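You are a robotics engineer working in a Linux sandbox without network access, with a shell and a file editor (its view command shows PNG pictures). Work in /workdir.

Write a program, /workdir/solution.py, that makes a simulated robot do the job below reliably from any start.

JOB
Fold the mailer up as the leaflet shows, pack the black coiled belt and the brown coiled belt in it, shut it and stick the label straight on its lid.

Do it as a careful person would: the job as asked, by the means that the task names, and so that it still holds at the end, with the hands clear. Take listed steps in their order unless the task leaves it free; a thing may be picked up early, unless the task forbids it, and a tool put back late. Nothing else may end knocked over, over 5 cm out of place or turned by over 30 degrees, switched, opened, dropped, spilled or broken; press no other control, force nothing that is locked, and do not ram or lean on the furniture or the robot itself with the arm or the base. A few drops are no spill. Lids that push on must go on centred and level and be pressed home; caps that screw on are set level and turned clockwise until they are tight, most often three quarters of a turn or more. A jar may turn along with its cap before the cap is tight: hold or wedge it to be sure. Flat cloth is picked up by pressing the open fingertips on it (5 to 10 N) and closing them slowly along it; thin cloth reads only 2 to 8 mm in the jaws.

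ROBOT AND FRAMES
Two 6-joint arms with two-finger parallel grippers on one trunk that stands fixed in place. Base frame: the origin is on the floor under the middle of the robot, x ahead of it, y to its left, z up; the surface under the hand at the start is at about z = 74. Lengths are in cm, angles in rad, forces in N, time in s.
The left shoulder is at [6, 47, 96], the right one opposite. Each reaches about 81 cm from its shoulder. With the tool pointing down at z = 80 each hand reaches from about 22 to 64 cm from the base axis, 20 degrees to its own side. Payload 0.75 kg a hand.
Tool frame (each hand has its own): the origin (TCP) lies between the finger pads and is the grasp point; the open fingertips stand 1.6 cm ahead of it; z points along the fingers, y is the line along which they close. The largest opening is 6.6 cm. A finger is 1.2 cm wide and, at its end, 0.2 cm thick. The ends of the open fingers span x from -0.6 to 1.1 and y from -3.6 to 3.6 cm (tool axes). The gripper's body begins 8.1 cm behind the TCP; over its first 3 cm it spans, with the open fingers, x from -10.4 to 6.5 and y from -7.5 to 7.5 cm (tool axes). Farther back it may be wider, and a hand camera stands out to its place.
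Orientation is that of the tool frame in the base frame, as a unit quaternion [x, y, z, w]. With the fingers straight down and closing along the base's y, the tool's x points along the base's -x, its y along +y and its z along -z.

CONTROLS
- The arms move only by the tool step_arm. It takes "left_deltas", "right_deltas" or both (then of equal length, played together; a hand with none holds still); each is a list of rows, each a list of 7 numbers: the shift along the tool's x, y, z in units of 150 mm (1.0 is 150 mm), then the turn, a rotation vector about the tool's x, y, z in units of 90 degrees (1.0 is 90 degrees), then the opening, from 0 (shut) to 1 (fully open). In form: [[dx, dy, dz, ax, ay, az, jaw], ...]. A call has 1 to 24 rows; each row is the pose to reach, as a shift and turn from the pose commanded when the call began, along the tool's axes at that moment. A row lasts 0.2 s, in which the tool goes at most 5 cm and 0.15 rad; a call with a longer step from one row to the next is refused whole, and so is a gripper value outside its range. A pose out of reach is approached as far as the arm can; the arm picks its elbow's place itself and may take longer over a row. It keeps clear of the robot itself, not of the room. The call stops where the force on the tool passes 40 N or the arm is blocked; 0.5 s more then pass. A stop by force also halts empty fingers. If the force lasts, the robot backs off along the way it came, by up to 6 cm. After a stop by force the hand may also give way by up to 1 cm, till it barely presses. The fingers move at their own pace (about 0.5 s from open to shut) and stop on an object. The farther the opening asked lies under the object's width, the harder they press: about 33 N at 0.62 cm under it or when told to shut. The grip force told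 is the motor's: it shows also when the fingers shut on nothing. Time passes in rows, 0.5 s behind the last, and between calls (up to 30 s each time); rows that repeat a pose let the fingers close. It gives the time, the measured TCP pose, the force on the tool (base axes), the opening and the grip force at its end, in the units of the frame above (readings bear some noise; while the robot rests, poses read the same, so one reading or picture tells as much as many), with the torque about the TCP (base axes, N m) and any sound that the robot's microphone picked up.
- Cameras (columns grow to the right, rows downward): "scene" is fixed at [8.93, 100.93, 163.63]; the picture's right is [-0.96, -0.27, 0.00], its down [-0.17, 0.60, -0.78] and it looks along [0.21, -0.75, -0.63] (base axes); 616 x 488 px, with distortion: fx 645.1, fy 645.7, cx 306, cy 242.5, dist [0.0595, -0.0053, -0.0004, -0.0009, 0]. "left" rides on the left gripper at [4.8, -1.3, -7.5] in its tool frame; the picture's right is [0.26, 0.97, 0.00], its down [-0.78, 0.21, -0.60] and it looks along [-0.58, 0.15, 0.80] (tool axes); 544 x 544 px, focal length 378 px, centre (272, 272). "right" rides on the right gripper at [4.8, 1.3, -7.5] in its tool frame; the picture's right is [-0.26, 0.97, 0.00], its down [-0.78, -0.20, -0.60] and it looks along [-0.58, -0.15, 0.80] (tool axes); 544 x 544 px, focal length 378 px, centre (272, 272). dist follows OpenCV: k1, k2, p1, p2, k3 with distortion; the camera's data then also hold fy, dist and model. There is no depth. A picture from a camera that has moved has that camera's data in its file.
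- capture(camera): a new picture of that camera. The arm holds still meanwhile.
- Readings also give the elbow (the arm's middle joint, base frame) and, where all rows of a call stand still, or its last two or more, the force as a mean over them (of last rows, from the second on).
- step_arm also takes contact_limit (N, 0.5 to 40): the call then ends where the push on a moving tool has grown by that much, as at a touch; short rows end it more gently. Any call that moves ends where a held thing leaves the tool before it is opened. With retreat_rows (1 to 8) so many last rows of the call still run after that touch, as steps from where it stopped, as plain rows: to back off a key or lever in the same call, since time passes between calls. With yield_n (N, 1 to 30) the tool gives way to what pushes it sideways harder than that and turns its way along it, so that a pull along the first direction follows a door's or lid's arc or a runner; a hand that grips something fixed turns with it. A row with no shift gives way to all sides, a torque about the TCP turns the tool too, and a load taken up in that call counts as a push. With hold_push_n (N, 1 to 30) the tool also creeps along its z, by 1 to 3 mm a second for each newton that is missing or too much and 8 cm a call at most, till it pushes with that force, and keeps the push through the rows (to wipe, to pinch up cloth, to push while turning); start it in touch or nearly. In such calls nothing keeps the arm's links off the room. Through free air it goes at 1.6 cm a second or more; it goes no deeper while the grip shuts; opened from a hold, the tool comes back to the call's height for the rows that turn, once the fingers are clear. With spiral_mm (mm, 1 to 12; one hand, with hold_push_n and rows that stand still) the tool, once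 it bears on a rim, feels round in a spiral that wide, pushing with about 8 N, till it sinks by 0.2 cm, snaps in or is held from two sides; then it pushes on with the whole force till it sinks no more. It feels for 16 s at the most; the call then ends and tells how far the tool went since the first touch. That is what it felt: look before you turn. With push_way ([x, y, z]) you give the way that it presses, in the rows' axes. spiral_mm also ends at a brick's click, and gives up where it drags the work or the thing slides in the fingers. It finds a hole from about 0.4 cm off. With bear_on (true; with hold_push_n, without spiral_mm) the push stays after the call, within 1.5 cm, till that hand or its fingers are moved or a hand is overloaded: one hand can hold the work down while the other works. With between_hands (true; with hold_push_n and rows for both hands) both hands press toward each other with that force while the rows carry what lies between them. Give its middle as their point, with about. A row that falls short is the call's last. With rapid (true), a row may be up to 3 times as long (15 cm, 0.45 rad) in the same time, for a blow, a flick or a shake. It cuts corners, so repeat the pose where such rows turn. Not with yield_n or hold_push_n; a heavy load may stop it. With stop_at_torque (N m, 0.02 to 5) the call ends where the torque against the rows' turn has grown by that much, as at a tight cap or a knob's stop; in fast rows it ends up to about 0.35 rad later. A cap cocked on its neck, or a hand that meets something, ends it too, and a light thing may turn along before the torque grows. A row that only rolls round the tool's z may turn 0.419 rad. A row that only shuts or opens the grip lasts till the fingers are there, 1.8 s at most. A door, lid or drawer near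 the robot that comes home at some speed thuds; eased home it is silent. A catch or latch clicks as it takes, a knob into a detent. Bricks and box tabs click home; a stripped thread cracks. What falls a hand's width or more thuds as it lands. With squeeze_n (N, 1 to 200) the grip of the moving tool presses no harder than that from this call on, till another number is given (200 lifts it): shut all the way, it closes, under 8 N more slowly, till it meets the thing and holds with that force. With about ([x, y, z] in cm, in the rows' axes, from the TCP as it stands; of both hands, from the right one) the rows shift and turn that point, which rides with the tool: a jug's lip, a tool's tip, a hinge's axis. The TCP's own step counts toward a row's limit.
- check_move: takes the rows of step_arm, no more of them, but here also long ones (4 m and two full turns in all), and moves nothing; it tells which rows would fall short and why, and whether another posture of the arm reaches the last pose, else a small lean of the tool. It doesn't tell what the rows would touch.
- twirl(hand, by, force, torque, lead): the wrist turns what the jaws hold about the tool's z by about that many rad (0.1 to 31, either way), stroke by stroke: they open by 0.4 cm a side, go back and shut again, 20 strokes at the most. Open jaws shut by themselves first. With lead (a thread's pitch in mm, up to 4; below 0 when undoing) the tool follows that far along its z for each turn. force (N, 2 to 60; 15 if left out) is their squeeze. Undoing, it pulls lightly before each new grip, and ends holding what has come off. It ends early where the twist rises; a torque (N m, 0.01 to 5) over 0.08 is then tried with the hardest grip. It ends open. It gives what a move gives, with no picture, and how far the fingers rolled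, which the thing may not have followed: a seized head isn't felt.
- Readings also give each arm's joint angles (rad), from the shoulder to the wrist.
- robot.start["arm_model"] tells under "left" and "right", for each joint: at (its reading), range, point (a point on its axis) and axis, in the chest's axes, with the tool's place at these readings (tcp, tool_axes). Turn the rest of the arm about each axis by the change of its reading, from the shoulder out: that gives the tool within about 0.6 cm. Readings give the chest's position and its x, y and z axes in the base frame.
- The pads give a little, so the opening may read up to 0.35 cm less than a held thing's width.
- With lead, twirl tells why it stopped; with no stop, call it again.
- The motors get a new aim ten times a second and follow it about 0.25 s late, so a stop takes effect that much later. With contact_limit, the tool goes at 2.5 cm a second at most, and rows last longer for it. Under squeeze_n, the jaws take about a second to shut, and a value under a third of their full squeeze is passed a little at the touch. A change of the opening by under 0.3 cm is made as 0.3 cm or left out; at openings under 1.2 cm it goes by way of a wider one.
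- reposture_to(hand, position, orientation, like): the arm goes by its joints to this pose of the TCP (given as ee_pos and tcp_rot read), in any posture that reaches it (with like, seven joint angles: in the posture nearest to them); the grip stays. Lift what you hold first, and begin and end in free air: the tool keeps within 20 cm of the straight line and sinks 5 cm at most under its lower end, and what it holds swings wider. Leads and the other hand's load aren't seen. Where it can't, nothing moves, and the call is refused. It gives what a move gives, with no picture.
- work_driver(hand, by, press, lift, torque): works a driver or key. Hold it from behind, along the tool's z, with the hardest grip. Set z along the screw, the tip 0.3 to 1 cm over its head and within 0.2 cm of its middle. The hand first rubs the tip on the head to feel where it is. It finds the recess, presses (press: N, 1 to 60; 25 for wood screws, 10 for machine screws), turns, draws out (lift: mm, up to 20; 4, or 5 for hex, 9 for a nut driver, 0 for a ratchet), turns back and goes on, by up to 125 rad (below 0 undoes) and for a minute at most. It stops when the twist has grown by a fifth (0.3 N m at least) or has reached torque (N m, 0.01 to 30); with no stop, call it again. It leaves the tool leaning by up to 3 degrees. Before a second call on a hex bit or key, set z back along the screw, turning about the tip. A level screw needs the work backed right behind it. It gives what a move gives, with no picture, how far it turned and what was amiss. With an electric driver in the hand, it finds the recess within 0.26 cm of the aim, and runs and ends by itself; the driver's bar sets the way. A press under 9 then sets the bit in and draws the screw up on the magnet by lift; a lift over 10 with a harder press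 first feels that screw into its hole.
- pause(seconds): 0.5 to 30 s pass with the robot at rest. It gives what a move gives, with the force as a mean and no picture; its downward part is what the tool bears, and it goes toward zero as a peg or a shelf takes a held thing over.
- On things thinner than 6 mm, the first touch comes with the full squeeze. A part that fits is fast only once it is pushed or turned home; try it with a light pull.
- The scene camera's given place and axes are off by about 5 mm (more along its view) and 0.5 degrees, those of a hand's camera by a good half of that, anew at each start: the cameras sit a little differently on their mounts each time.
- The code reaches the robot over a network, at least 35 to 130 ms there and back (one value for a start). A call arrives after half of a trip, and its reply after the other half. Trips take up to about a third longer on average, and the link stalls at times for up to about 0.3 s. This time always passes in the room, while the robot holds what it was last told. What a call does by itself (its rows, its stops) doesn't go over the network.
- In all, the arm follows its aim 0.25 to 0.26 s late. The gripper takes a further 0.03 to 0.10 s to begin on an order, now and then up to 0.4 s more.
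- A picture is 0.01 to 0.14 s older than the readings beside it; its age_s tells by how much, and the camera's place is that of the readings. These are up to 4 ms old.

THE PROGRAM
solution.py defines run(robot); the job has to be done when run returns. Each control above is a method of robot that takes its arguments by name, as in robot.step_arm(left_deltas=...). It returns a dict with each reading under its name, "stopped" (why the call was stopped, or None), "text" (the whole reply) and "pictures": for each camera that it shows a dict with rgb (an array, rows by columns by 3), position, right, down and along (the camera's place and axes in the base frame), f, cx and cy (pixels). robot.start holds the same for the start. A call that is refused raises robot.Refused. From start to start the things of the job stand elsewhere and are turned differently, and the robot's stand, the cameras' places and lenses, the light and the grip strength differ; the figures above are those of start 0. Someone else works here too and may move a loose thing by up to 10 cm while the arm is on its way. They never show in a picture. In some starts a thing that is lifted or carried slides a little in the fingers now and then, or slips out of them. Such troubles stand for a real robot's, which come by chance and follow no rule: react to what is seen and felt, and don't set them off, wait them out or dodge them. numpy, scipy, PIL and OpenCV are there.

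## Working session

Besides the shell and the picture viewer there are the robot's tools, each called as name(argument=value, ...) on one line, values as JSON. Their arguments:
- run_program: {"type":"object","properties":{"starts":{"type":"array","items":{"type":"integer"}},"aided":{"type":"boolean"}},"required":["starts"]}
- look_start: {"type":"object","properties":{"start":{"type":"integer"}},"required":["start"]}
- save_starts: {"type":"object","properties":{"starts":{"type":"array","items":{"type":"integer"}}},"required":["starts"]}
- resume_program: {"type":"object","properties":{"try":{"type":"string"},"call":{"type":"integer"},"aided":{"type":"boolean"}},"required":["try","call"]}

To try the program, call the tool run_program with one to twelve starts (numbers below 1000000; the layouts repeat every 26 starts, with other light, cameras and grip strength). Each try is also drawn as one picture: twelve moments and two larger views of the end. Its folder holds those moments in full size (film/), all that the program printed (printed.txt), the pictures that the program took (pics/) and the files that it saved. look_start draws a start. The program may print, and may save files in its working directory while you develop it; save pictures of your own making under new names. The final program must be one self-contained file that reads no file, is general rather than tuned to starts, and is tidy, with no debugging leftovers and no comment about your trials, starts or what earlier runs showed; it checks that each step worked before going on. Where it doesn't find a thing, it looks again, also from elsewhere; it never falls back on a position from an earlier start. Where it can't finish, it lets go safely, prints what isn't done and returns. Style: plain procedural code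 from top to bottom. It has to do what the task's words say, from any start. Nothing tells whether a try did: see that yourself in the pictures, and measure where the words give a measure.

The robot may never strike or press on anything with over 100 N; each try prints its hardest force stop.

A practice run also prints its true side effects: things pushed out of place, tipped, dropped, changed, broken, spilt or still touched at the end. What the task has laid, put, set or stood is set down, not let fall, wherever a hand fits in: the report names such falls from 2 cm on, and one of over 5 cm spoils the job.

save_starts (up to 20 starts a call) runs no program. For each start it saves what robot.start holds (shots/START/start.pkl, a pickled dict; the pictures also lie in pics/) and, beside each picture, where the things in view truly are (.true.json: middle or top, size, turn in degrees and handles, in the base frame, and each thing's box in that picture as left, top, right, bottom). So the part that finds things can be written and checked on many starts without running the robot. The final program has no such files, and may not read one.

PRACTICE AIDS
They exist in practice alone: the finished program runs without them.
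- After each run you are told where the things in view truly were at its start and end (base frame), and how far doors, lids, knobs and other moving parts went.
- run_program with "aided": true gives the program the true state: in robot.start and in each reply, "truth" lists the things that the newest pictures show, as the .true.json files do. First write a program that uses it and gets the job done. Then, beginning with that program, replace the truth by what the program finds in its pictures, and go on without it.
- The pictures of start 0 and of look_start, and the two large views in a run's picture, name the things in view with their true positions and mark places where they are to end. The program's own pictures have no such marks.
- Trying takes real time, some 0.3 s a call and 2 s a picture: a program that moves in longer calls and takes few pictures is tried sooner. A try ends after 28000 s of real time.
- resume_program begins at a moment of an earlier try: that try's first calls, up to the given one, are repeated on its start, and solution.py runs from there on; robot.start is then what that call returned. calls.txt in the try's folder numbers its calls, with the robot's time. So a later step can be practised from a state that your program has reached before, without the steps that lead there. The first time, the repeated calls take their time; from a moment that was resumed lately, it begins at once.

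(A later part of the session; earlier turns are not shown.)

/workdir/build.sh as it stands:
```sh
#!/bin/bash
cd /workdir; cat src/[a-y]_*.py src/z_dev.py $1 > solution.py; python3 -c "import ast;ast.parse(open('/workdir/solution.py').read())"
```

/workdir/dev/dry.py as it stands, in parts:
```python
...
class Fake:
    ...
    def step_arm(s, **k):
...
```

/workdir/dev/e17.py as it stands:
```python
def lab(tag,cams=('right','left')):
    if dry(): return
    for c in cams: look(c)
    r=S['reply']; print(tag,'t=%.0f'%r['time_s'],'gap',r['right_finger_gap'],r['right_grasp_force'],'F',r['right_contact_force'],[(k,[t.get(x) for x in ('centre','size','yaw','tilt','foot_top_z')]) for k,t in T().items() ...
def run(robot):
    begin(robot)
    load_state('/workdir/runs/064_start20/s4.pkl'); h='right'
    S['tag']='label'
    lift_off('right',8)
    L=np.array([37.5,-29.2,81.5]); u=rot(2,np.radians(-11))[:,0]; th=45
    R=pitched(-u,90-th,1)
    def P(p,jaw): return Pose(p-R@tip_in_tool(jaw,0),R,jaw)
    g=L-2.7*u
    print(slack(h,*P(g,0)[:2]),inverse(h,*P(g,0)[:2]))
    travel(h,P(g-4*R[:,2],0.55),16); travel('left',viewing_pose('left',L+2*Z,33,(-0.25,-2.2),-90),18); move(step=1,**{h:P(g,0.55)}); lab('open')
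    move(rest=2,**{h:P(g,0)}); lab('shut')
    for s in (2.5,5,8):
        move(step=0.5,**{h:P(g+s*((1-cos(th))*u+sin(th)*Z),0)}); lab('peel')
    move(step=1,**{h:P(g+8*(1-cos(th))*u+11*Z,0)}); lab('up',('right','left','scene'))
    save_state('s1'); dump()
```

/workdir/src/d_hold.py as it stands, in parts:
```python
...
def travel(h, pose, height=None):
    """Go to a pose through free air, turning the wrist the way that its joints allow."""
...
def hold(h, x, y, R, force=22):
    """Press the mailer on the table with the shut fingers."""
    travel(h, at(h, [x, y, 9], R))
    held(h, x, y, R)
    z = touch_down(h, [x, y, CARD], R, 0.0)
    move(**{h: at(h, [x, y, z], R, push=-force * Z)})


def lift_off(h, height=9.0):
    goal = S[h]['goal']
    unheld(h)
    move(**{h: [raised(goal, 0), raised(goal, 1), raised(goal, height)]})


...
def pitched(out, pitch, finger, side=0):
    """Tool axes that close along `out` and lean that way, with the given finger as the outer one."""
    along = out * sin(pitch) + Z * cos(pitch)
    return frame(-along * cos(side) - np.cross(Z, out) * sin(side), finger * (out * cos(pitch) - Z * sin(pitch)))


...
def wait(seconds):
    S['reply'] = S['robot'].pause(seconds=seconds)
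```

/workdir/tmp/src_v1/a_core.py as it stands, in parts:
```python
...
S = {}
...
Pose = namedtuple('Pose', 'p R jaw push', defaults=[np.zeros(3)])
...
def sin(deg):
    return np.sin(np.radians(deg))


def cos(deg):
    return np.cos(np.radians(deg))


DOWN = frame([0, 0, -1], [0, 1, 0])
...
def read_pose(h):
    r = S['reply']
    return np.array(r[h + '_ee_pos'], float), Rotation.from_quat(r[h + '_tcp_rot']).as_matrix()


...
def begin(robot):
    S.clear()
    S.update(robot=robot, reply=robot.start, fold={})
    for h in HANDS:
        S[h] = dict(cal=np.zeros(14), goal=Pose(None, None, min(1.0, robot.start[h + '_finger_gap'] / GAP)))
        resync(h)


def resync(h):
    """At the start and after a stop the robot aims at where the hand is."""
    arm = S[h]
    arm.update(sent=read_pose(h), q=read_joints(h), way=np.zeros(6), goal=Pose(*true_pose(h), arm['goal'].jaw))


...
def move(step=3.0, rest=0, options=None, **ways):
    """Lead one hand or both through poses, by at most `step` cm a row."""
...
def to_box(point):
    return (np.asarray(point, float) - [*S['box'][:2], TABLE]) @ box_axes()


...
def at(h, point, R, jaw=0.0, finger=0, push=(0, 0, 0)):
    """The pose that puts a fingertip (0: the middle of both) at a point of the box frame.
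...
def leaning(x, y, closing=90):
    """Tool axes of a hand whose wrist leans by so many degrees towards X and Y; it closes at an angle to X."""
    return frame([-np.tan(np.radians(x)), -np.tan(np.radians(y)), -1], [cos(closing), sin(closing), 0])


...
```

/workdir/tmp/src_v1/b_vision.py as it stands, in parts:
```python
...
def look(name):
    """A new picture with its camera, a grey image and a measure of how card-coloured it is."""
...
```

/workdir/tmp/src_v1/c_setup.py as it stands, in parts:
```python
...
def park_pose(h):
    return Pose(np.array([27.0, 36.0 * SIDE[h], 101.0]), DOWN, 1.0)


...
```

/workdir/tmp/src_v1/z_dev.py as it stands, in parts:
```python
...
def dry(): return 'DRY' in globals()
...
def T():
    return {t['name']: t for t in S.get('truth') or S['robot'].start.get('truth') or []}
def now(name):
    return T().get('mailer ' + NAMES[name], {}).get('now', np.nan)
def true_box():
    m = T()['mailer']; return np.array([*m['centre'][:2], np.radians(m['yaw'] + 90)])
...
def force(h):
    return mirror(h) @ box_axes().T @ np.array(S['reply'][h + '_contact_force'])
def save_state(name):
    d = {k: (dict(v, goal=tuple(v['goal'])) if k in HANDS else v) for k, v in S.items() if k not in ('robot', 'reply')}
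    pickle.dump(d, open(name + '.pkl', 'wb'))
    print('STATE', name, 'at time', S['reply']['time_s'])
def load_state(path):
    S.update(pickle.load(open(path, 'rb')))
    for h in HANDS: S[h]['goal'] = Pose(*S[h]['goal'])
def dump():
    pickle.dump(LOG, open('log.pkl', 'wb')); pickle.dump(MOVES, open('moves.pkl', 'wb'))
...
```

View /workdir/tmp/s.png

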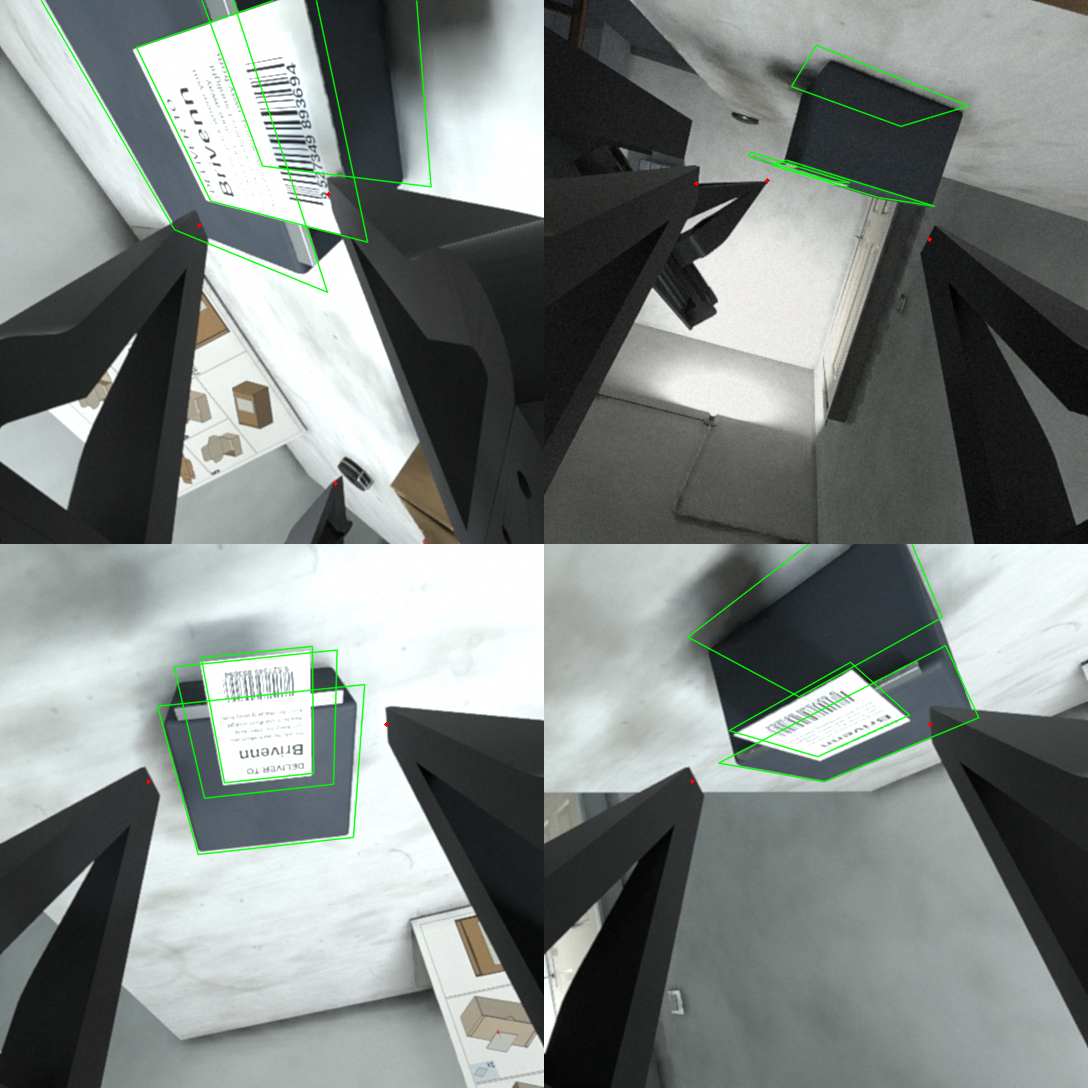

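```bash
cd /workdir && sed -i "s/    lift_off('right',8)/    resync('right'); lift_off('right',8)/" dev/e17.py && ./build.sh dev/e17.py
```

```text
(no output)
```

resume_program(try="064_start20", call=418, aided=true)

```text
start 20: the program ran to its end; ended at 769 s after 22 calls; force stops 0; side effects: pk label is still touched; picture: runs/067_start20/film.png
truly, at the start (base frame, cm): mailer middle [33.8, 1.6, 74.1], turned -84.0 degrees; coiled belt middle [61.7, 25.5, 74.9], turned -159.0 degrees; mailer inside top [34.2, 1.7, 74.3], turned -84.0 degrees; coiled belt middle [31.9, 36.9, 74.9], turned 130.0 degrees; label middle [37.5, -29.2, 81.5], turned -101.0 degrees; mailer left inner wall middle [32.0, 19.8, 74.1], turned to -0.0 degrees (shut 90.0, open 0.0); mailer left wall top middle [32.3, 16.6, 74.1], turned to -0.0 degrees (shut 90.0, open 0.0); mailer left back ear middle [40.7, 13.1, 74.1], turned to 0.0 degrees (shut 90.0, open 0.0); mailer left outer wall middle [32.6, 13.4, 74.1], turned to -0.0 degrees (shut 90.0, open 0.0); coiled belt middle [48.4, 30.8, 74.9], turned -130.0 degrees; mailer left lid wing middle [48.8, 13.0, 74.1], turned to 0.0 degrees (shut 90.0, open 0.0); mailer right front ear middle [26.9, -9.9, 74.1], turned to -0.0 degrees (shut 90.0, open 0.0); mailer left front ear middle [24.8, 11.5, 74.1], turned to -0.0 degrees (shut 90.0, open 0.0); mailer right outer wall middle [35.0, -10.1, 74.1], turned to -0.0 degrees (shut 90.0, open 0.0); mailer right wall top middle [35.3, -13.4, 74.1], turned to -0.0 degrees (shut 90.0, open 0.0); mailer front wall middle [25.8, 0.8, 74.1], turned to 0.0 degrees (shut 90.0, open 0.0)
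truly, at the end (base frame, cm): coiled belt middle [61.7, 25.5, 74.9], turned -159.0 degrees; coiled belt middle [31.9, 36.9, 74.9], turned 130.0 degrees; label middle [38.6, -29.7, 90.1], turned -102.0 degrees; mailer right wall top middle [37.4, -0.5, 80.0], turned to 93.7 degrees (shut 90.0, open 0.0); mailer right outer wall middle [37.4, -0.8, 77.1], turned to 89.5 degrees (shut 90.0, open 0.0); mailer right lid wing middle [37.2, 0.6, 78.2], turned to 98.7 degrees (shut 90.0, open 0.0); mailer lid middle [36.5, 8.0, 80.3], turned to 86.1 degrees (shut 90.0, open 0.0); mailer tuck flap middle [31.6, 7.5, 77.9], turned to 93.3 degrees (shut 90.0, open 0.0); mailer front wall middle [31.3, 7.4, 77.1], turned to 89.3 degrees (shut 90.0, open 0.0); label feeder middle [41.7, -30.0, 77.7], turned -101.0 degrees; mailer left wall top middle [35.6, 16.5, 80.1], turned to 81.4 degrees (shut 90.0, open 0.0); coiled belt middle [48.4, 30.8, 74.9], turned -130.0 degrees; mailer leaflet middle [81.8, 2.3, 87.3], turned -89.0 degrees
truly, parts that move: mailer left inner wall turns from 90 (shut) to 0 (open) degrees: -0 at the start, -0 to -0 on the way, -0 at the end; mailer left wall top turns from 90 (shut) to 0 (open) degrees: -0 at the start, -0 to 81.4 on the way, 81.4 at the end; mailer left back ear turns from 90 (shut) to 0 (open) degrees: 0 at the start, 0 to 0 on the way, 0 at the end; mailer left outer wall turns from 90 (shut) to 0 (open) degrees: -0 at the start, -0 to -0 on the way, -0 at the end; mailer left lid wing turns from 90 (shut) to 0 (open) degrees: 0 at the start, 0 to 0 on the way, 0 at the end; mailer right front ear turns from 90 (shut) to 0 (open) degrees: -0 at the start, -0 to -0 on the way, -0 at the end; mailer left front ear turns from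 90 (shut) to 0 (open) degrees: -0 at the start, -0 to -0 on the way, -0 at the end; mailer right outer wall turns from 90 (shut) to 0 (open) degrees: -0 at the start, -0 to 89.5 on the way, 89.5 at the end
0.48483815068605995 [ 1.    0.23  2.47 -1.47  0.72  0.92]
open t=759 gap 3.59 0.0 F [-2.3, -2.7, 2.3] [('label', [[37.5, -29.2, 81.5], [6.0, 8.0, 0.0], -101.0, 0, [81.5, 81.6]]), ('label feeder', [[41.7, -30.0, 77.7], [12.0, 11.8, 7.5], -101.0, 0, [74.0, 81.5]])]
shut t=761 gap 0.51 33.2 F [-9.9, -6.2, 14.9] [('label', [[37.6, -29.2, 81.9], [6.0, 8.0, 0.0], -103.0, 0, [81.5, 82.2]]), ('label feeder', [[41.7, -30.0, 77.7], [12.0, 11.8, 7.5], -101.0, 0, [74.0, 81.5]])]
peel t=762 gap 0.0 32.6 F [-1.3, -0.5, -4.1] [('label', [[38.0, -29.5, 82.7], [6.0, 8.0, 0.0], -102.0, 11, [81.5, 84.0]]), ('label feeder', [[41.7, -30.0, 77.7], [12.0, 11.8, 7.5], -101.0, 0, [74.0, 81.5]])]
peel t=764 gap 0.0 33.3 F [0.0, -0.8, -4.6] [('label', [[38.4, -29.5, 83.6], [6.0, 8.0, 0.0], -102.0, 29, [81.5, 85.6]]), ('label feeder', [[41.7, -30.0, 77.7], [12.0, 11.8, 7.5], -101.0, 0, [74.0, 81.5]])]
peel t=766 gap 0.0 33.1 F [-0.6, -0.1, -4.4] [('label', [[38.6, -29.5, 84.7], [6.0, 8.0, 0.0], -102.0, 49, [81.7, 87.7]]), ('label feeder', [[41.7, -30.0, 77.7], [12.0, 11.8, 7.5], -101.0, 0, [74.0, 81.5]])]
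up t=768 gap 0.0 33.1 F [0.1, -0.5, -4.1] [('label', [[38.6, -29.7, 90.1], [6.0, 8.0, 0.0], -102.0, 49, [87.1, 93.1]]), ('label feeder', [[41.7, -30.0, 77.7], [12.0, 11.8, 7.5], -101.0, 0, [74.0, 81.5]])]
STATE s1 at time 768.4
```

```bash
cd /workdir && python3 dev/over.py 067_start20 0 1 3 5 7 9 8 11 10 -p
```

```text
(no output)
```

View /workdir/tmp/s.png

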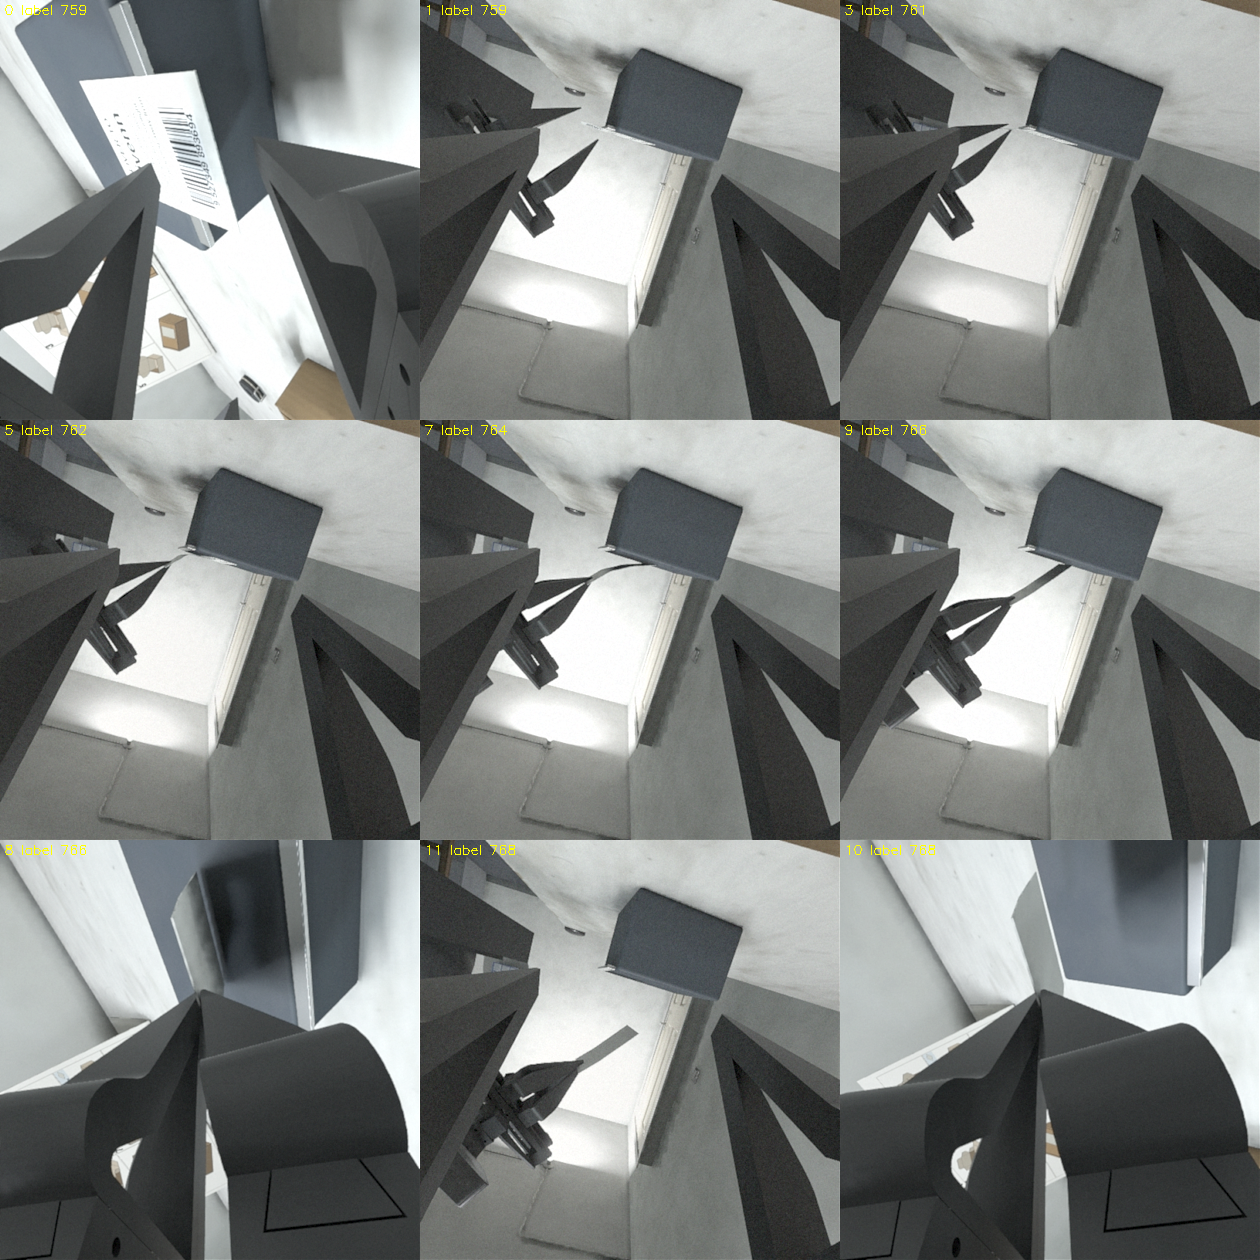

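```bash
cd /workdir && tail -2 runs/067_start20/calls.txt; cat > dev/e18.py <<'E'
def lab(tag,cams=('right','left')):
    if dry(): return
    for c in cams: look(c)
    r=S['reply']; t=T().get('label'); print(tag,'t=%.0f'%r['time_s'],'gap',r['right_finger_gap'],'F',force('right'),force('left'),'lid',now('lid'),t and (to_box(t['centre']),round(t['yaw']+90-np.degrees(S['box'][2])),t['tilt'],t['foot_top_z']))
def run(robot):
    begin(robot)
    load_state('/workdir/runs/067_start20/s1.pkl'); h='right'
    S['tag']='home'
    RL=leaning(10,38,0)
    travel('left',at('left',[-3.3,3,10],RL),14)
    move(step=0.5,left=[at('left',[-3.3,3,7.0],RL),at('left',[-3.3,3,6.4],RL,push=-15*Z)]); lab('pressed',('left',))
    lift_off('left',5); lab('lifted',('left',))
    S['tag']='lay'
    travel('left',at('left',[2,8,14],RL,1.0))
    R=pitched(-X,60,-1); E=np.array([4.1,2.2,6.3])
    def P(a,up=0,jaw=0,back=0): return at(h,E+6.8*np.array([-cos(a),0,sin(a)])+up*Z-back*X,R,jaw,-1)
    travel(h,P(30,1.5),14); lab('hover')
    move(step=0.4,**{h:P(30,-0.1)}); lab('touch')
    move(step=0.4,**{h:[P(20),P(12),P(6)]}); lab('laid')
    S['tag']='press'
    move(left=at('left',[2.5,-2.2,9],RL)); move(step=0.5,left=[at('left',[2.5,-2.2,6.7],RL),at('left',[2.5,-2.2,6.5],RL,push=-10*Z)]); lab('held')
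    move(**{h:P(6,0,0.25)}); lab('opened')
    move(step=0.4,**{h:P(6,0,0.25,1.5)}); lab('back')
    move(step=0.4,**{h:P(6,0,0.25,5)}); lab('back')
    save_state('s1'); dump()
E
./build.sh dev/e18.py && python3 dev/dry.py runs/067_start20/s1.pkl v | cut -c1-200
```

```text
439 768.7 s capture
440 768.8 s capture
  !! BODY press right 15.4
STATE s1 at time 23.4
dry: calls 12 pics 0 time 23
```

```bash
cd /workdir && sed -i "s/P(6,0,0.25,5)/P(6,0.8,0.25,3.5)/" dev/e18.py && ./build.sh dev/e18.py
```

```text
(no output)
```

resume_program(try="067_start20", call=440, aided=true)

```text
start 20: the program ran to its end; ended at 795 s after 28 calls; force stops 0; side effects: pk label is still touched; picture: runs/068_start20/film.png
truly, at the start (base frame, cm): mailer middle [33.8, 1.6, 74.1], turned -84.0 degrees; coiled belt middle [61.7, 25.5, 74.9], turned -159.0 degrees; mailer inside top [34.2, 1.7, 74.3], turned -84.0 degrees; coiled belt middle [31.9, 36.9, 74.9], turned 130.0 degrees; label middle [37.5, -29.2, 81.5], turned -101.0 degrees; mailer left inner wall middle [32.0, 19.8, 74.1], turned to -0.0 degrees (shut 90.0, open 0.0); mailer left wall top middle [32.3, 16.6, 74.1], turned to -0.0 degrees (shut 90.0, open 0.0); mailer left back ear middle [40.7, 13.1, 74.1], turned to 0.0 degrees (shut 90.0, open 0.0); mailer left outer wall middle [32.6, 13.4, 74.1], turned to -0.0 degrees (shut 90.0, open 0.0); coiled belt middle [48.4, 30.8, 74.9], turned -130.0 degrees; mailer left lid wing middle [48.8, 13.0, 74.1], turned to 0.0 degrees (shut 90.0, open 0.0); mailer right front ear middle [26.9, -9.9, 74.1], turned to -0.0 degrees (shut 90.0, open 0.0); mailer left front ear middle [24.8, 11.5, 74.1], turned to -0.0 degrees (shut 90.0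, open 0.0); mailer right outer wall middle [35.0, -10.1, 74.1], turned to -0.0 degrees (shut 90.0, open 0.0); mailer right wall top middle [35.3, -13.4, 74.1], turned to -0.0 degrees (shut 90.0, open 0.0); mailer front wall middle [25.8, 0.8, 74.1], turned to 0.0 degrees (shut 90.0, open 0.0)
truly, at the end (base frame, cm): mailer middle [36.3, 8.1, 74.1], turned -84.0 degrees; coiled belt middle [61.7, 25.5, 74.9], turned -159.0 degrees; coiled belt middle [31.9, 36.9, 74.9], turned 130.0 degrees; label middle [36.9, 5.2, 80.1], turned -86.0 degrees; mailer lid middle [36.3, 8.1, 79.8], turned to 91.5 degrees (shut 90.0, open 0.0); mailer back wall middle [41.4, 8.6, 77.1], turned to 91.2 degrees (shut 90.0, open 0.0); mailer front wall middle [31.1, 7.6, 77.1], turned to 89.3 degrees (shut 90.0, open 0.0); mailer tuck flap middle [31.4, 7.6, 77.0], turned to 88.0 degrees (shut 90.0, open 0.0); mailer right lid wing middle [37.1, 0.8, 77.7], turned to 98.7 degrees (shut 90.0, open 0.0); mailer right wall top middle [37.1, -0.4, 80.0], turned to 93.6 degrees (shut 90.0, open 0.0); mailer right inner wall middle [37.1, 0.0, 77.1], turned to 85.6 degrees (shut 90.0, open 0.0); mailer right outer wall middle [37.2, -0.7, 77.1], turned to 89.5 degrees (shut 90.0, open 0.0); mailer left wall top middle [35.5, 16.6, 80.1], turned to 81.4 degrees (shut 90.0, open 0.0); mailer left inner wall middle [35.5, 16.2, 77.3], turned to 97.8 degrees (shut 90.0, open 0.0); coiled belt middle [48.4, 30.8, 74.9], turned -130.0 degrees; label feeder middle [41.7, -30.0, 77.7], turned -101.0 degrees
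truly, parts that move: mailer left inner wall turns from 90 (shut) to 0 (open) degrees: -0 at the start, -0 to 97.8 on the way, 97.8 at the end; mailer left wall top turns from 90 (shut) to 0 (open) degrees: -0 at the start, -0 to 81.4 on the way, 81.4 at the end; mailer left back ear turns from 90 (shut) to 0 (open) degrees: 0 at the start, 0 to 0 on the way, 0 at the end; mailer left outer wall turns from 90 (shut) to 0 (open) degrees: -0 at the start, -0 to 89.6 on the way, 89.6 at the end; mailer left lid wing turns from 90 (shut) to 0 (open) degrees: 0 at the start, 0 to 94.8 on the way, 94.8 at the end; mailer right front ear turns from 90 (shut) to 0 (open) degrees: -0 at the start, -0 to -0 on the way, -0 at the end; mailer left front ear turns from 90 (shut) to 0 (open) degrees: -0 at the start, -0 to 89.4 on the way, 89.4 at the end; mailer right outer wall turns from 90 (shut) to 0 (open) degrees: -0 at the start, -0 to 89.5 on the way, 89.5 at the end
pressed t=774 gap 0.0 F [ 0.22 -2.19 -4.  ] [-1.4   3.96 18.7 ] lid 91.5 (array([ -1.94, -37.33,  16.3 ]), -18, 49, [87.3, 93.3])
lifted t=776 gap 0.0 F [ 1.63 -2.15 -2.7 ] [-0.79  0.18 -4.  ] lid 91.5 (array([ -1.84, -37.34,  16.3 ]), -18, 49, [87.3, 93.3])
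hover t=781 gap 0.0 F [-2.79  6.65  3.2 ] [-0.28 -0.78 -3.2 ] lid 91.5 (array([ 0.38, -2.78,  9.2 ]), -2, 35, [80.9, 85.5])
touch t=783 gap 0.0 F [-2.2   6.81  2.1 ] [ 1.54 -0.66 -3.4 ] lid 91.5 (array([ 0.61, -2.5 ,  8.1 ]), -2, 28, [80.2, 84.1])
laid t=786 gap 0.0 F [-2.03  8.04  2.7 ] [ 1.53 -0.76 -2.9 ] lid 91.5 (array([ 0.2 , -2.56,  6.7 ]), -2, 4, [80.0, 81.5])
held t=789 gap 0.0 F [-2.53  7.08  2.4 ] [-0.82  2.8  16.6 ] lid 91.5 (array([ 0.1 , -2.55,  6.7 ]), -2, 3, [79.9, 81.4])
opened t=791 gap 1.6 F [ 0.12 -2.2  -4.2 ] [-2.03  1.82 14.7 ] lid 91.5 (array([ 0.2 , -2.56,  6.7 ]), -2, 3, [79.9, 81.5])
back t=793 gap 1.6 F [ 3.24 -8.11 -5.2 ] [-2.15  2.53 15.6 ] lid 91.5 (array([-0.1 , -2.53,  6.1 ]), -2, 3, [79.9, 80.2])
back t=795 gap 1.6 F [ 4.08 -9.43 -4.8 ] [-1.34  2.65 15.2 ] lid 91.5 (array([-0.1 , -2.53,  6.1 ]), -2, 3, [79.9, 80.2])
STATE s1 at time 795.0
```

```bash
cd /workdir && python3 dev/over.py 068_start20 3 5 7 6 9 8 10 12 14 -p
```

```text
(no output)
```

View /workdir/tmp/s.png

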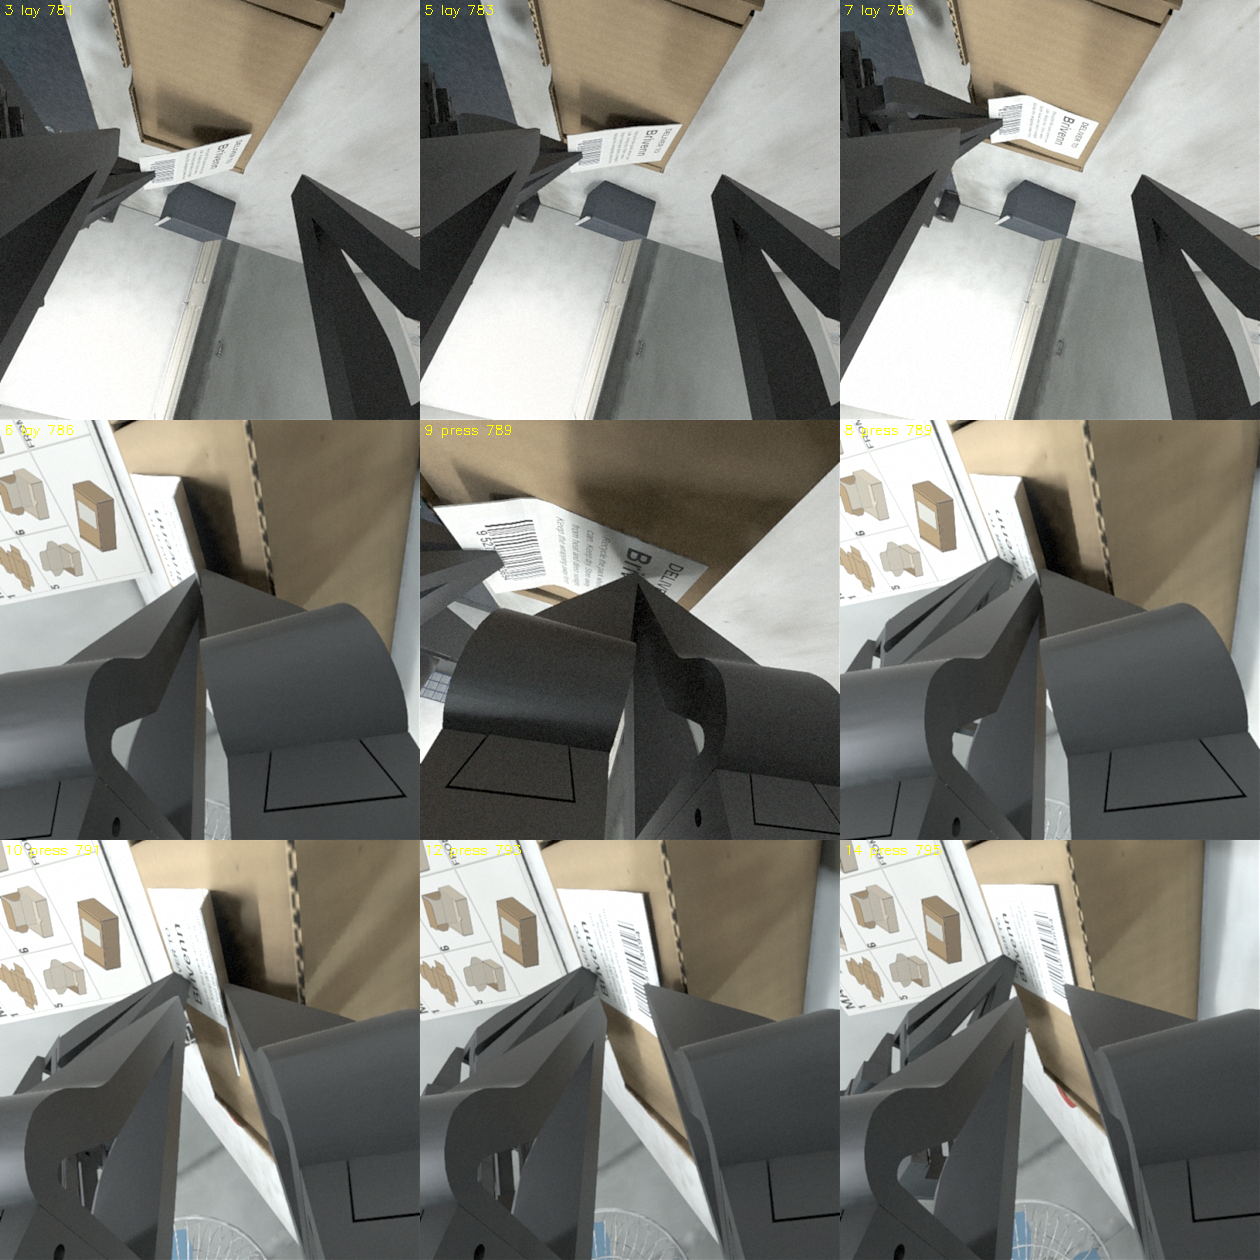

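```bash
cd /workdir && grep -h "REACH\|\*\*" runs/*/printed.txt | sed 's/t=[0-9]*//' | cut -c1-230 | sort | uniq -c | sort -rn | head -30; python3 - <<'E'
import pickle,glob
s=set()
for f in glob.glob('/workdir/runs/0*/moves.pkl'):
    try:
        for m in pickle.load(open(f,'rb')):
            v=m['left'].get('stopped')
            if isinstance(v,str): s.add(v)
    except Exception as e: pass
print(s)
st=pickle.load(open('/workdir/shots/20/start.pkl','rb')); print([k for k in st]); print(st['arm_model']['left'] if 'arm_model' in st else '')
E
```

```text
      2   ** roll  heard : click
      2   !! REACH hold right row 2 (row 2: the arm can't take that pose from this posture; short by 1.8 cm and 0.0 rad) 
      1   ** side  stopped in row 5 (left hand) : the held thing left the tool; the commanded pose is now the measured one
      1   ** shut  stopped in row 2 (left hand) : the held thing left the tool; the commanded pose is now the measured one
      1   ** shut  stopped in row 14 (left hand) : the held thing left the tool; the commanded pose is now the measured one
      1   ** shut  stopped in row 1 (left hand) : the held thing left the tool; the commanded pose is now the measured one
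      1   ** roll  stopped in row 6 (left hand) : the force on the tool passed its limit at 46 N (the readings are from after the stop); the
      1   ** roll  stopped in row 4 (left hand) : the force on the tool passed its limit at 48 N (the readings are from after the stop); the
      1   ** pinch  the right wrist leant on something, up to 19 N : 
      1   ** pinch  stopped in row 4 (right hand) : the force on the tool passed its limit at 41 N (the readings are from after the stop); the
      1   !! REACH shut left  row 10 (row 10: joint 6 at its end (1 is at the shoulder); short by 0.8 cm and 0.052 rad) 
      1   !! REACH over left  row 12 (row 12: joint 6 at its end (1 is at the shoulder); short by 0.3 cm and 0.035 rad) 
      1     return send(paths, **(options or {}))
      1     reply = S['reply'] = S['robot'].step_arm(**rows, **options)
      1     move(**{h:at(pt+[0,0,12],R)}); print('   up',tip(h)-pt)
{'stopped in row 1 (left hand): the held thing left the tool; the commanded pose is now the measured one', 'stopped in row 4 (right hand): the force on the tool passed its limit at 41 N (the readings are from after the stop); the commanded pose is now the measured one', 'stopped in row 6 (left hand): the force on the tool passed its limit at 46 N (the readings are from after the stop); the commanded pose is now the measured one', 'stopped in row 14 (left hand): the held thing left the tool; the commanded pose is now the measured one', 'stopped in row 2 (left hand): the held thing left the tool; the commanded pose is now the measured one', 'stopped in row 4 (left hand): the force on the tool passed its limit at 48 N (the readings are from after the stop); the commanded pose is now the measured one', 'stopped in row 5 (right hand): the force on the tool passed its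 limit at 42 N (the readings are from after the stop); the commanded pose is now the measured one', 'stopped in row 5 (left hand): the held thing left the tool; the commanded pose is now the measured one'}
['stopped', 'text', 'time_s', 'left_ee_pos', 'left_tcp_rot', 'left_contact_force', 'left_torque', 'left_finger_gap', 'left_grasp_force', 'left_joint angles', 'left_elbow', 'right_ee_pos', 'right_tcp_rot', 'right_contact_force', 'right_torque', 'right_finger_gap', 'right_grasp_force', 'right_joint angles', 'right_elbow', 'chest position', 'chest axes', 'pictures', 'arm_model']
{'at': [0.64682, 0.15708, 0.0, 1.46311, -0.00052, 1.53781, 0.64368], 'range': [[-3.05433, 3.05433], [-1.81514, 1.22173], [0.0, 0.0], [0.03491, 3.10669], [-3.05433, 3.05433], [-1.8326, 2.19911], [-3.05433, 3.05433]], 'point': [[6.0, 47.0, -4.8], [6.0, 47.0, 0.0], [6.0, 47.0, 0.0], [14.44, 40.63, 28.7], [30.38, 28.59, 27.71], [38.35, 22.57, 27.22], [38.22, 22.67, 16.74]], 'axis': [[0.0, 0.0, -1.0], [0.6027, 0.798, 0.0], [0.0, 0.0, 0.0], [0.6027, 0.798, 0.0], [-0.797, 0.602, 0.0494], [0.6027, 0.798, 0.0005], [0.0128, -0.0103, 0.9999]], 'slides': [False, False, False, False, False, False, False], 'tcp': [38.1, 22.77, 7.24], 'tool_axes': [[-0.9999, 0.0023, 0.012], [0.0025, 0.9999, 0.0103], [-0.012, 0.0103, -0.9999]]}
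```

```bash
cd /workdir && cat > dev/e19.py <<'E'
def run(robot):
    begin(robot)
    S['box']=true_box()
    def st(tag): print(tag,'L',read_pose('left')[0],'R',read_pose('right')[0],S['reply']['right_contact_force'],[k for k in S['reply'] if k not in robot.start],S['reply']['stopped'])
    def raw(rows,**k): S['reply']=robot.step_arm(left_deltas=rows,**k)
    move(step=4,left=Pose(np.array([45.,40,95]),DOWN,0.),right=park_pose('right'))
    hold('right',0,3,leaning(0,30,90),25); st('held')
    raw([[-0.25*i,0,0,0,0,0,0] for i in range(1,9)]); st('far 30'); print(S['reply']['text'][:600])
    raw([[0.2*i,0,0,0,0,0,0] for i in range(1,6)]); st('back 15')
    resync('left'); move(left=Pose(np.array([45.,45,78]),DOWN,0.)); st('low')
    raw([[0,0,0.03*i,0,0,0,0] for i in range(1,16)]); st('pushed')
    wait(1); st('later')
    raw([[0,0,-0.1*i,0,0,0,0] for i in range(1,4)]); st('up')
E
./build.sh dev/e19.py
```

```text
(no output)
```

run_program(starts=[20], aided=true)

```text
start 20: the program ran to its end; ended at 21 s after 11 calls; force stops 1, the hardest at 51 N; side effects: pk box is still touched; picture: runs/069_start20/film.png
truly, at the start (base frame, cm): mailer middle [33.8, 1.6, 74.1], turned -84.0 degrees; coiled belt middle [61.7, 25.5, 74.9], turned -159.0 degrees; mailer inside top [34.2, 1.7, 74.3], turned -84.0 degrees; coiled belt middle [31.9, 36.9, 74.9], turned 130.0 degrees; label middle [37.5, -29.2, 81.5], turned -101.0 degrees; mailer left inner wall middle [32.0, 19.8, 74.1], turned to -0.0 degrees (shut 90.0, open 0.0); mailer left wall top middle [32.3, 16.6, 74.1], turned to -0.0 degrees (shut 90.0, open 0.0); mailer left back ear middle [40.7, 13.1, 74.1], turned to 0.0 degrees (shut 90.0, open 0.0); mailer left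 outer wall middle [32.6, 13.4, 74.1], turned to -0.0 degrees (shut 90.0, open 0.0); coiled belt middle [48.4, 30.8, 74.9], turned -130.0 degrees; mailer left lid wing middle [48.8, 13.0, 74.1], turned to 0.0 degrees (shut 90.0, open 0.0); mailer right front ear middle [26.9, -9.9, 74.1], turned to -0.0 degrees (shut 90.0, open 0.0); mailer left front ear middle [24.8, 11.5, 74.1], turned to -0.0 degrees (shut 90.0, open 0.0); mailer right outer wall middle [35.0, -10.1, 74.1], turned to -0.0 degrees (shut 90.0, open 0.0); mailer right wall top middle [35.3, -13.4, 74.1], turned to -0.0 degrees (shut 90.0, open 0.0); mailer front wall middle [25.8, 0.8, 74.1], turned to 0.0 degrees (shut 90.0, open 0.0)
truly, at the end (base frame, cm): mailer middle [33.8, 1.6, 74.1], turned -84.0 degrees; coiled belt middle [61.7, 25.5, 74.9], turned -159.0 degrees; mailer inside top [34.2, 1.7, 74.3], turned -84.0 degrees; coiled belt middle [31.9, 36.9, 74.9], turned 130.0 degrees; label middle [37.5, -29.2, 81.5], turned -101.0 degrees; mailer right outer wall middle [35.0, -10.1, 74.2], turned to 0.1 degrees (shut 90.0, open 0.0); mailer front wall middle [25.8, 0.8, 74.2], turned to 0.0 degrees (shut 90.0, open 0.0); mailer back wall middle [41.9, 2.4, 74.1], turned to -0.0 degrees (shut 90.0, open 0.0); mailer right front ear middle [26.9, -9.8, 74.2], turned to 0.0 degrees (shut 90.0, open 0.0); mailer right back ear middle [42.8, -8.3, 74.2], turned to 0.0 degrees (shut 90.0, open 0.0); mailer right wall top middle [35.3, -13.4, 74.2], turned to -0.0 degrees (shut 90.0, open 0.0); mailer right inner wall middle [35.6, -16.6, 74.2], turned to -0.0 degrees (shut 90.0, open 0.0); coiled belt middle [48.4, 30.8, 74.9], turned -130.0 degrees; mailer left outer wall middle [32.7, 13.4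, 74.2], turned to 0.0 degrees (shut 90.0, open 0.0); mailer left front ear middle [24.8, 11.5, 74.2], turned to 0.0 degrees (shut 90.0, open 0.0); mailer left back ear middle [40.7, 13.1, 74.2], turned to 0.0 degrees (shut 90.0, open 0.0)
truly, parts that move: mailer left inner wall turns from 90 (shut) to 0 (open) degrees: -0 at the start, -0 to -0 on the way, -0 at the end; mailer left wall top turns from 90 (shut) to 0 (open) degrees: -0 at the start, -0 to -0 on the way, -0 at the end; mailer left back ear turns from 90 (shut) to 0 (open) degrees: 0 at the start, 0 to 0 on the way, 0 at the end; mailer left outer wall turns from 90 (shut) to 0 (open) degrees: -0 at the start, -0 to -0 on the way, 0 at the end; mailer left lid wing turns from 90 (shut) to 0 (open) degrees: 0 at the start, 0 to 0 on the way, 0 at the end; mailer right front ear turns from 90 (shut) to 0 (open) degrees: -0 at the start, -0 to -0 on the way, 0 at the end; mailer left front ear turns from 90 (shut) to 0 (open) degrees: -0 at the start, -0 to -0 on the way, 0 at the end; mailer right outer wall turns from 90 (shut) to 0 (open) degrees: -0 at the start, -0 to 0.1 on the way, 0.1 at the end
held L [44.87 40.06 94.72] R [34.51 -2.   75.88] [4.7, 8.7, 23.5] ["right joints allow a turn about the tool's z of"] None
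far 30 L [62.94 40.05 93.76] R [34.48 -2.03 75.88] [5.6, 8.6, 20.7] ['left hand out of reach, approached as far as the arm can', "left joints allow a turn about the tool's z of"] None
time_s: 11.8
left_ee_pos: [62.94, 40.05, 93.76]
left_tcp_rot: [-0.002, 1.0, -0.003, -0.012]
left_contact_force: [-5.4, 1.1, -1.3]
left_torque: [0.03, -0.01, -0.01]
left_finger_gap: 0.0
left_grasp_force: 25.9
left_joint angles: [0.119, 1.035, 0.0, 0.283, 0.009, 1.85, 0.124]
left_elbow: [34.6, 43.61, 106.2]
left hand out of reach, approached as far as the arm can: row 5 (row 5: the arm is stretched; short by 0.6 cm and 0.0 rad)
right_ee_pos: [34.48, -2.03, 75.88]
right_tcp_rot: [-0.043, 0.964, 0.261, -0.016]
right_contact_force: [5.6, 8.6, 20.7]
right_torque: [0.2, 0.02, -0.02]
right_finger_gap:
back 15 L [48.23 40.2  93.93] R [34.48 -2.04 75.88] [6.2, 8.5, 23.4] ["left joints allow a turn about the tool's z of"] None
low L [45.02 44.6  78.52] R [34.48 -2.05 75.88] [6.3, 8.7, 21.6] ["left joints allow a turn about the tool's z of"] None
pushed L [45.05 44.53 75.62] R [34.42 -2.15 75.88] [-2.5, -3.5, 5.8] ["left joints allow a turn about the tool's z of", 'stops so far', 'stopped in row 11 (left hand)'] stopped in row 11 (left hand): the force on the tool passed its limit at 51 N (the readings are from after the stop); the commanded pose is now the measured one
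later L [45.04 44.66 75.64] R [34.43 -2.13 75.9 ] [-1.7, -1.4, 1.7] ['left_mean force', 'right_mean force', 'stops so far'] None
up L [44.54 44.8  79.33] R [34.43 -2.13 75.91] [-1.3, -1.3, 2.2] ["left joints allow a turn about the tool's z of", 'stops so far'] None
```

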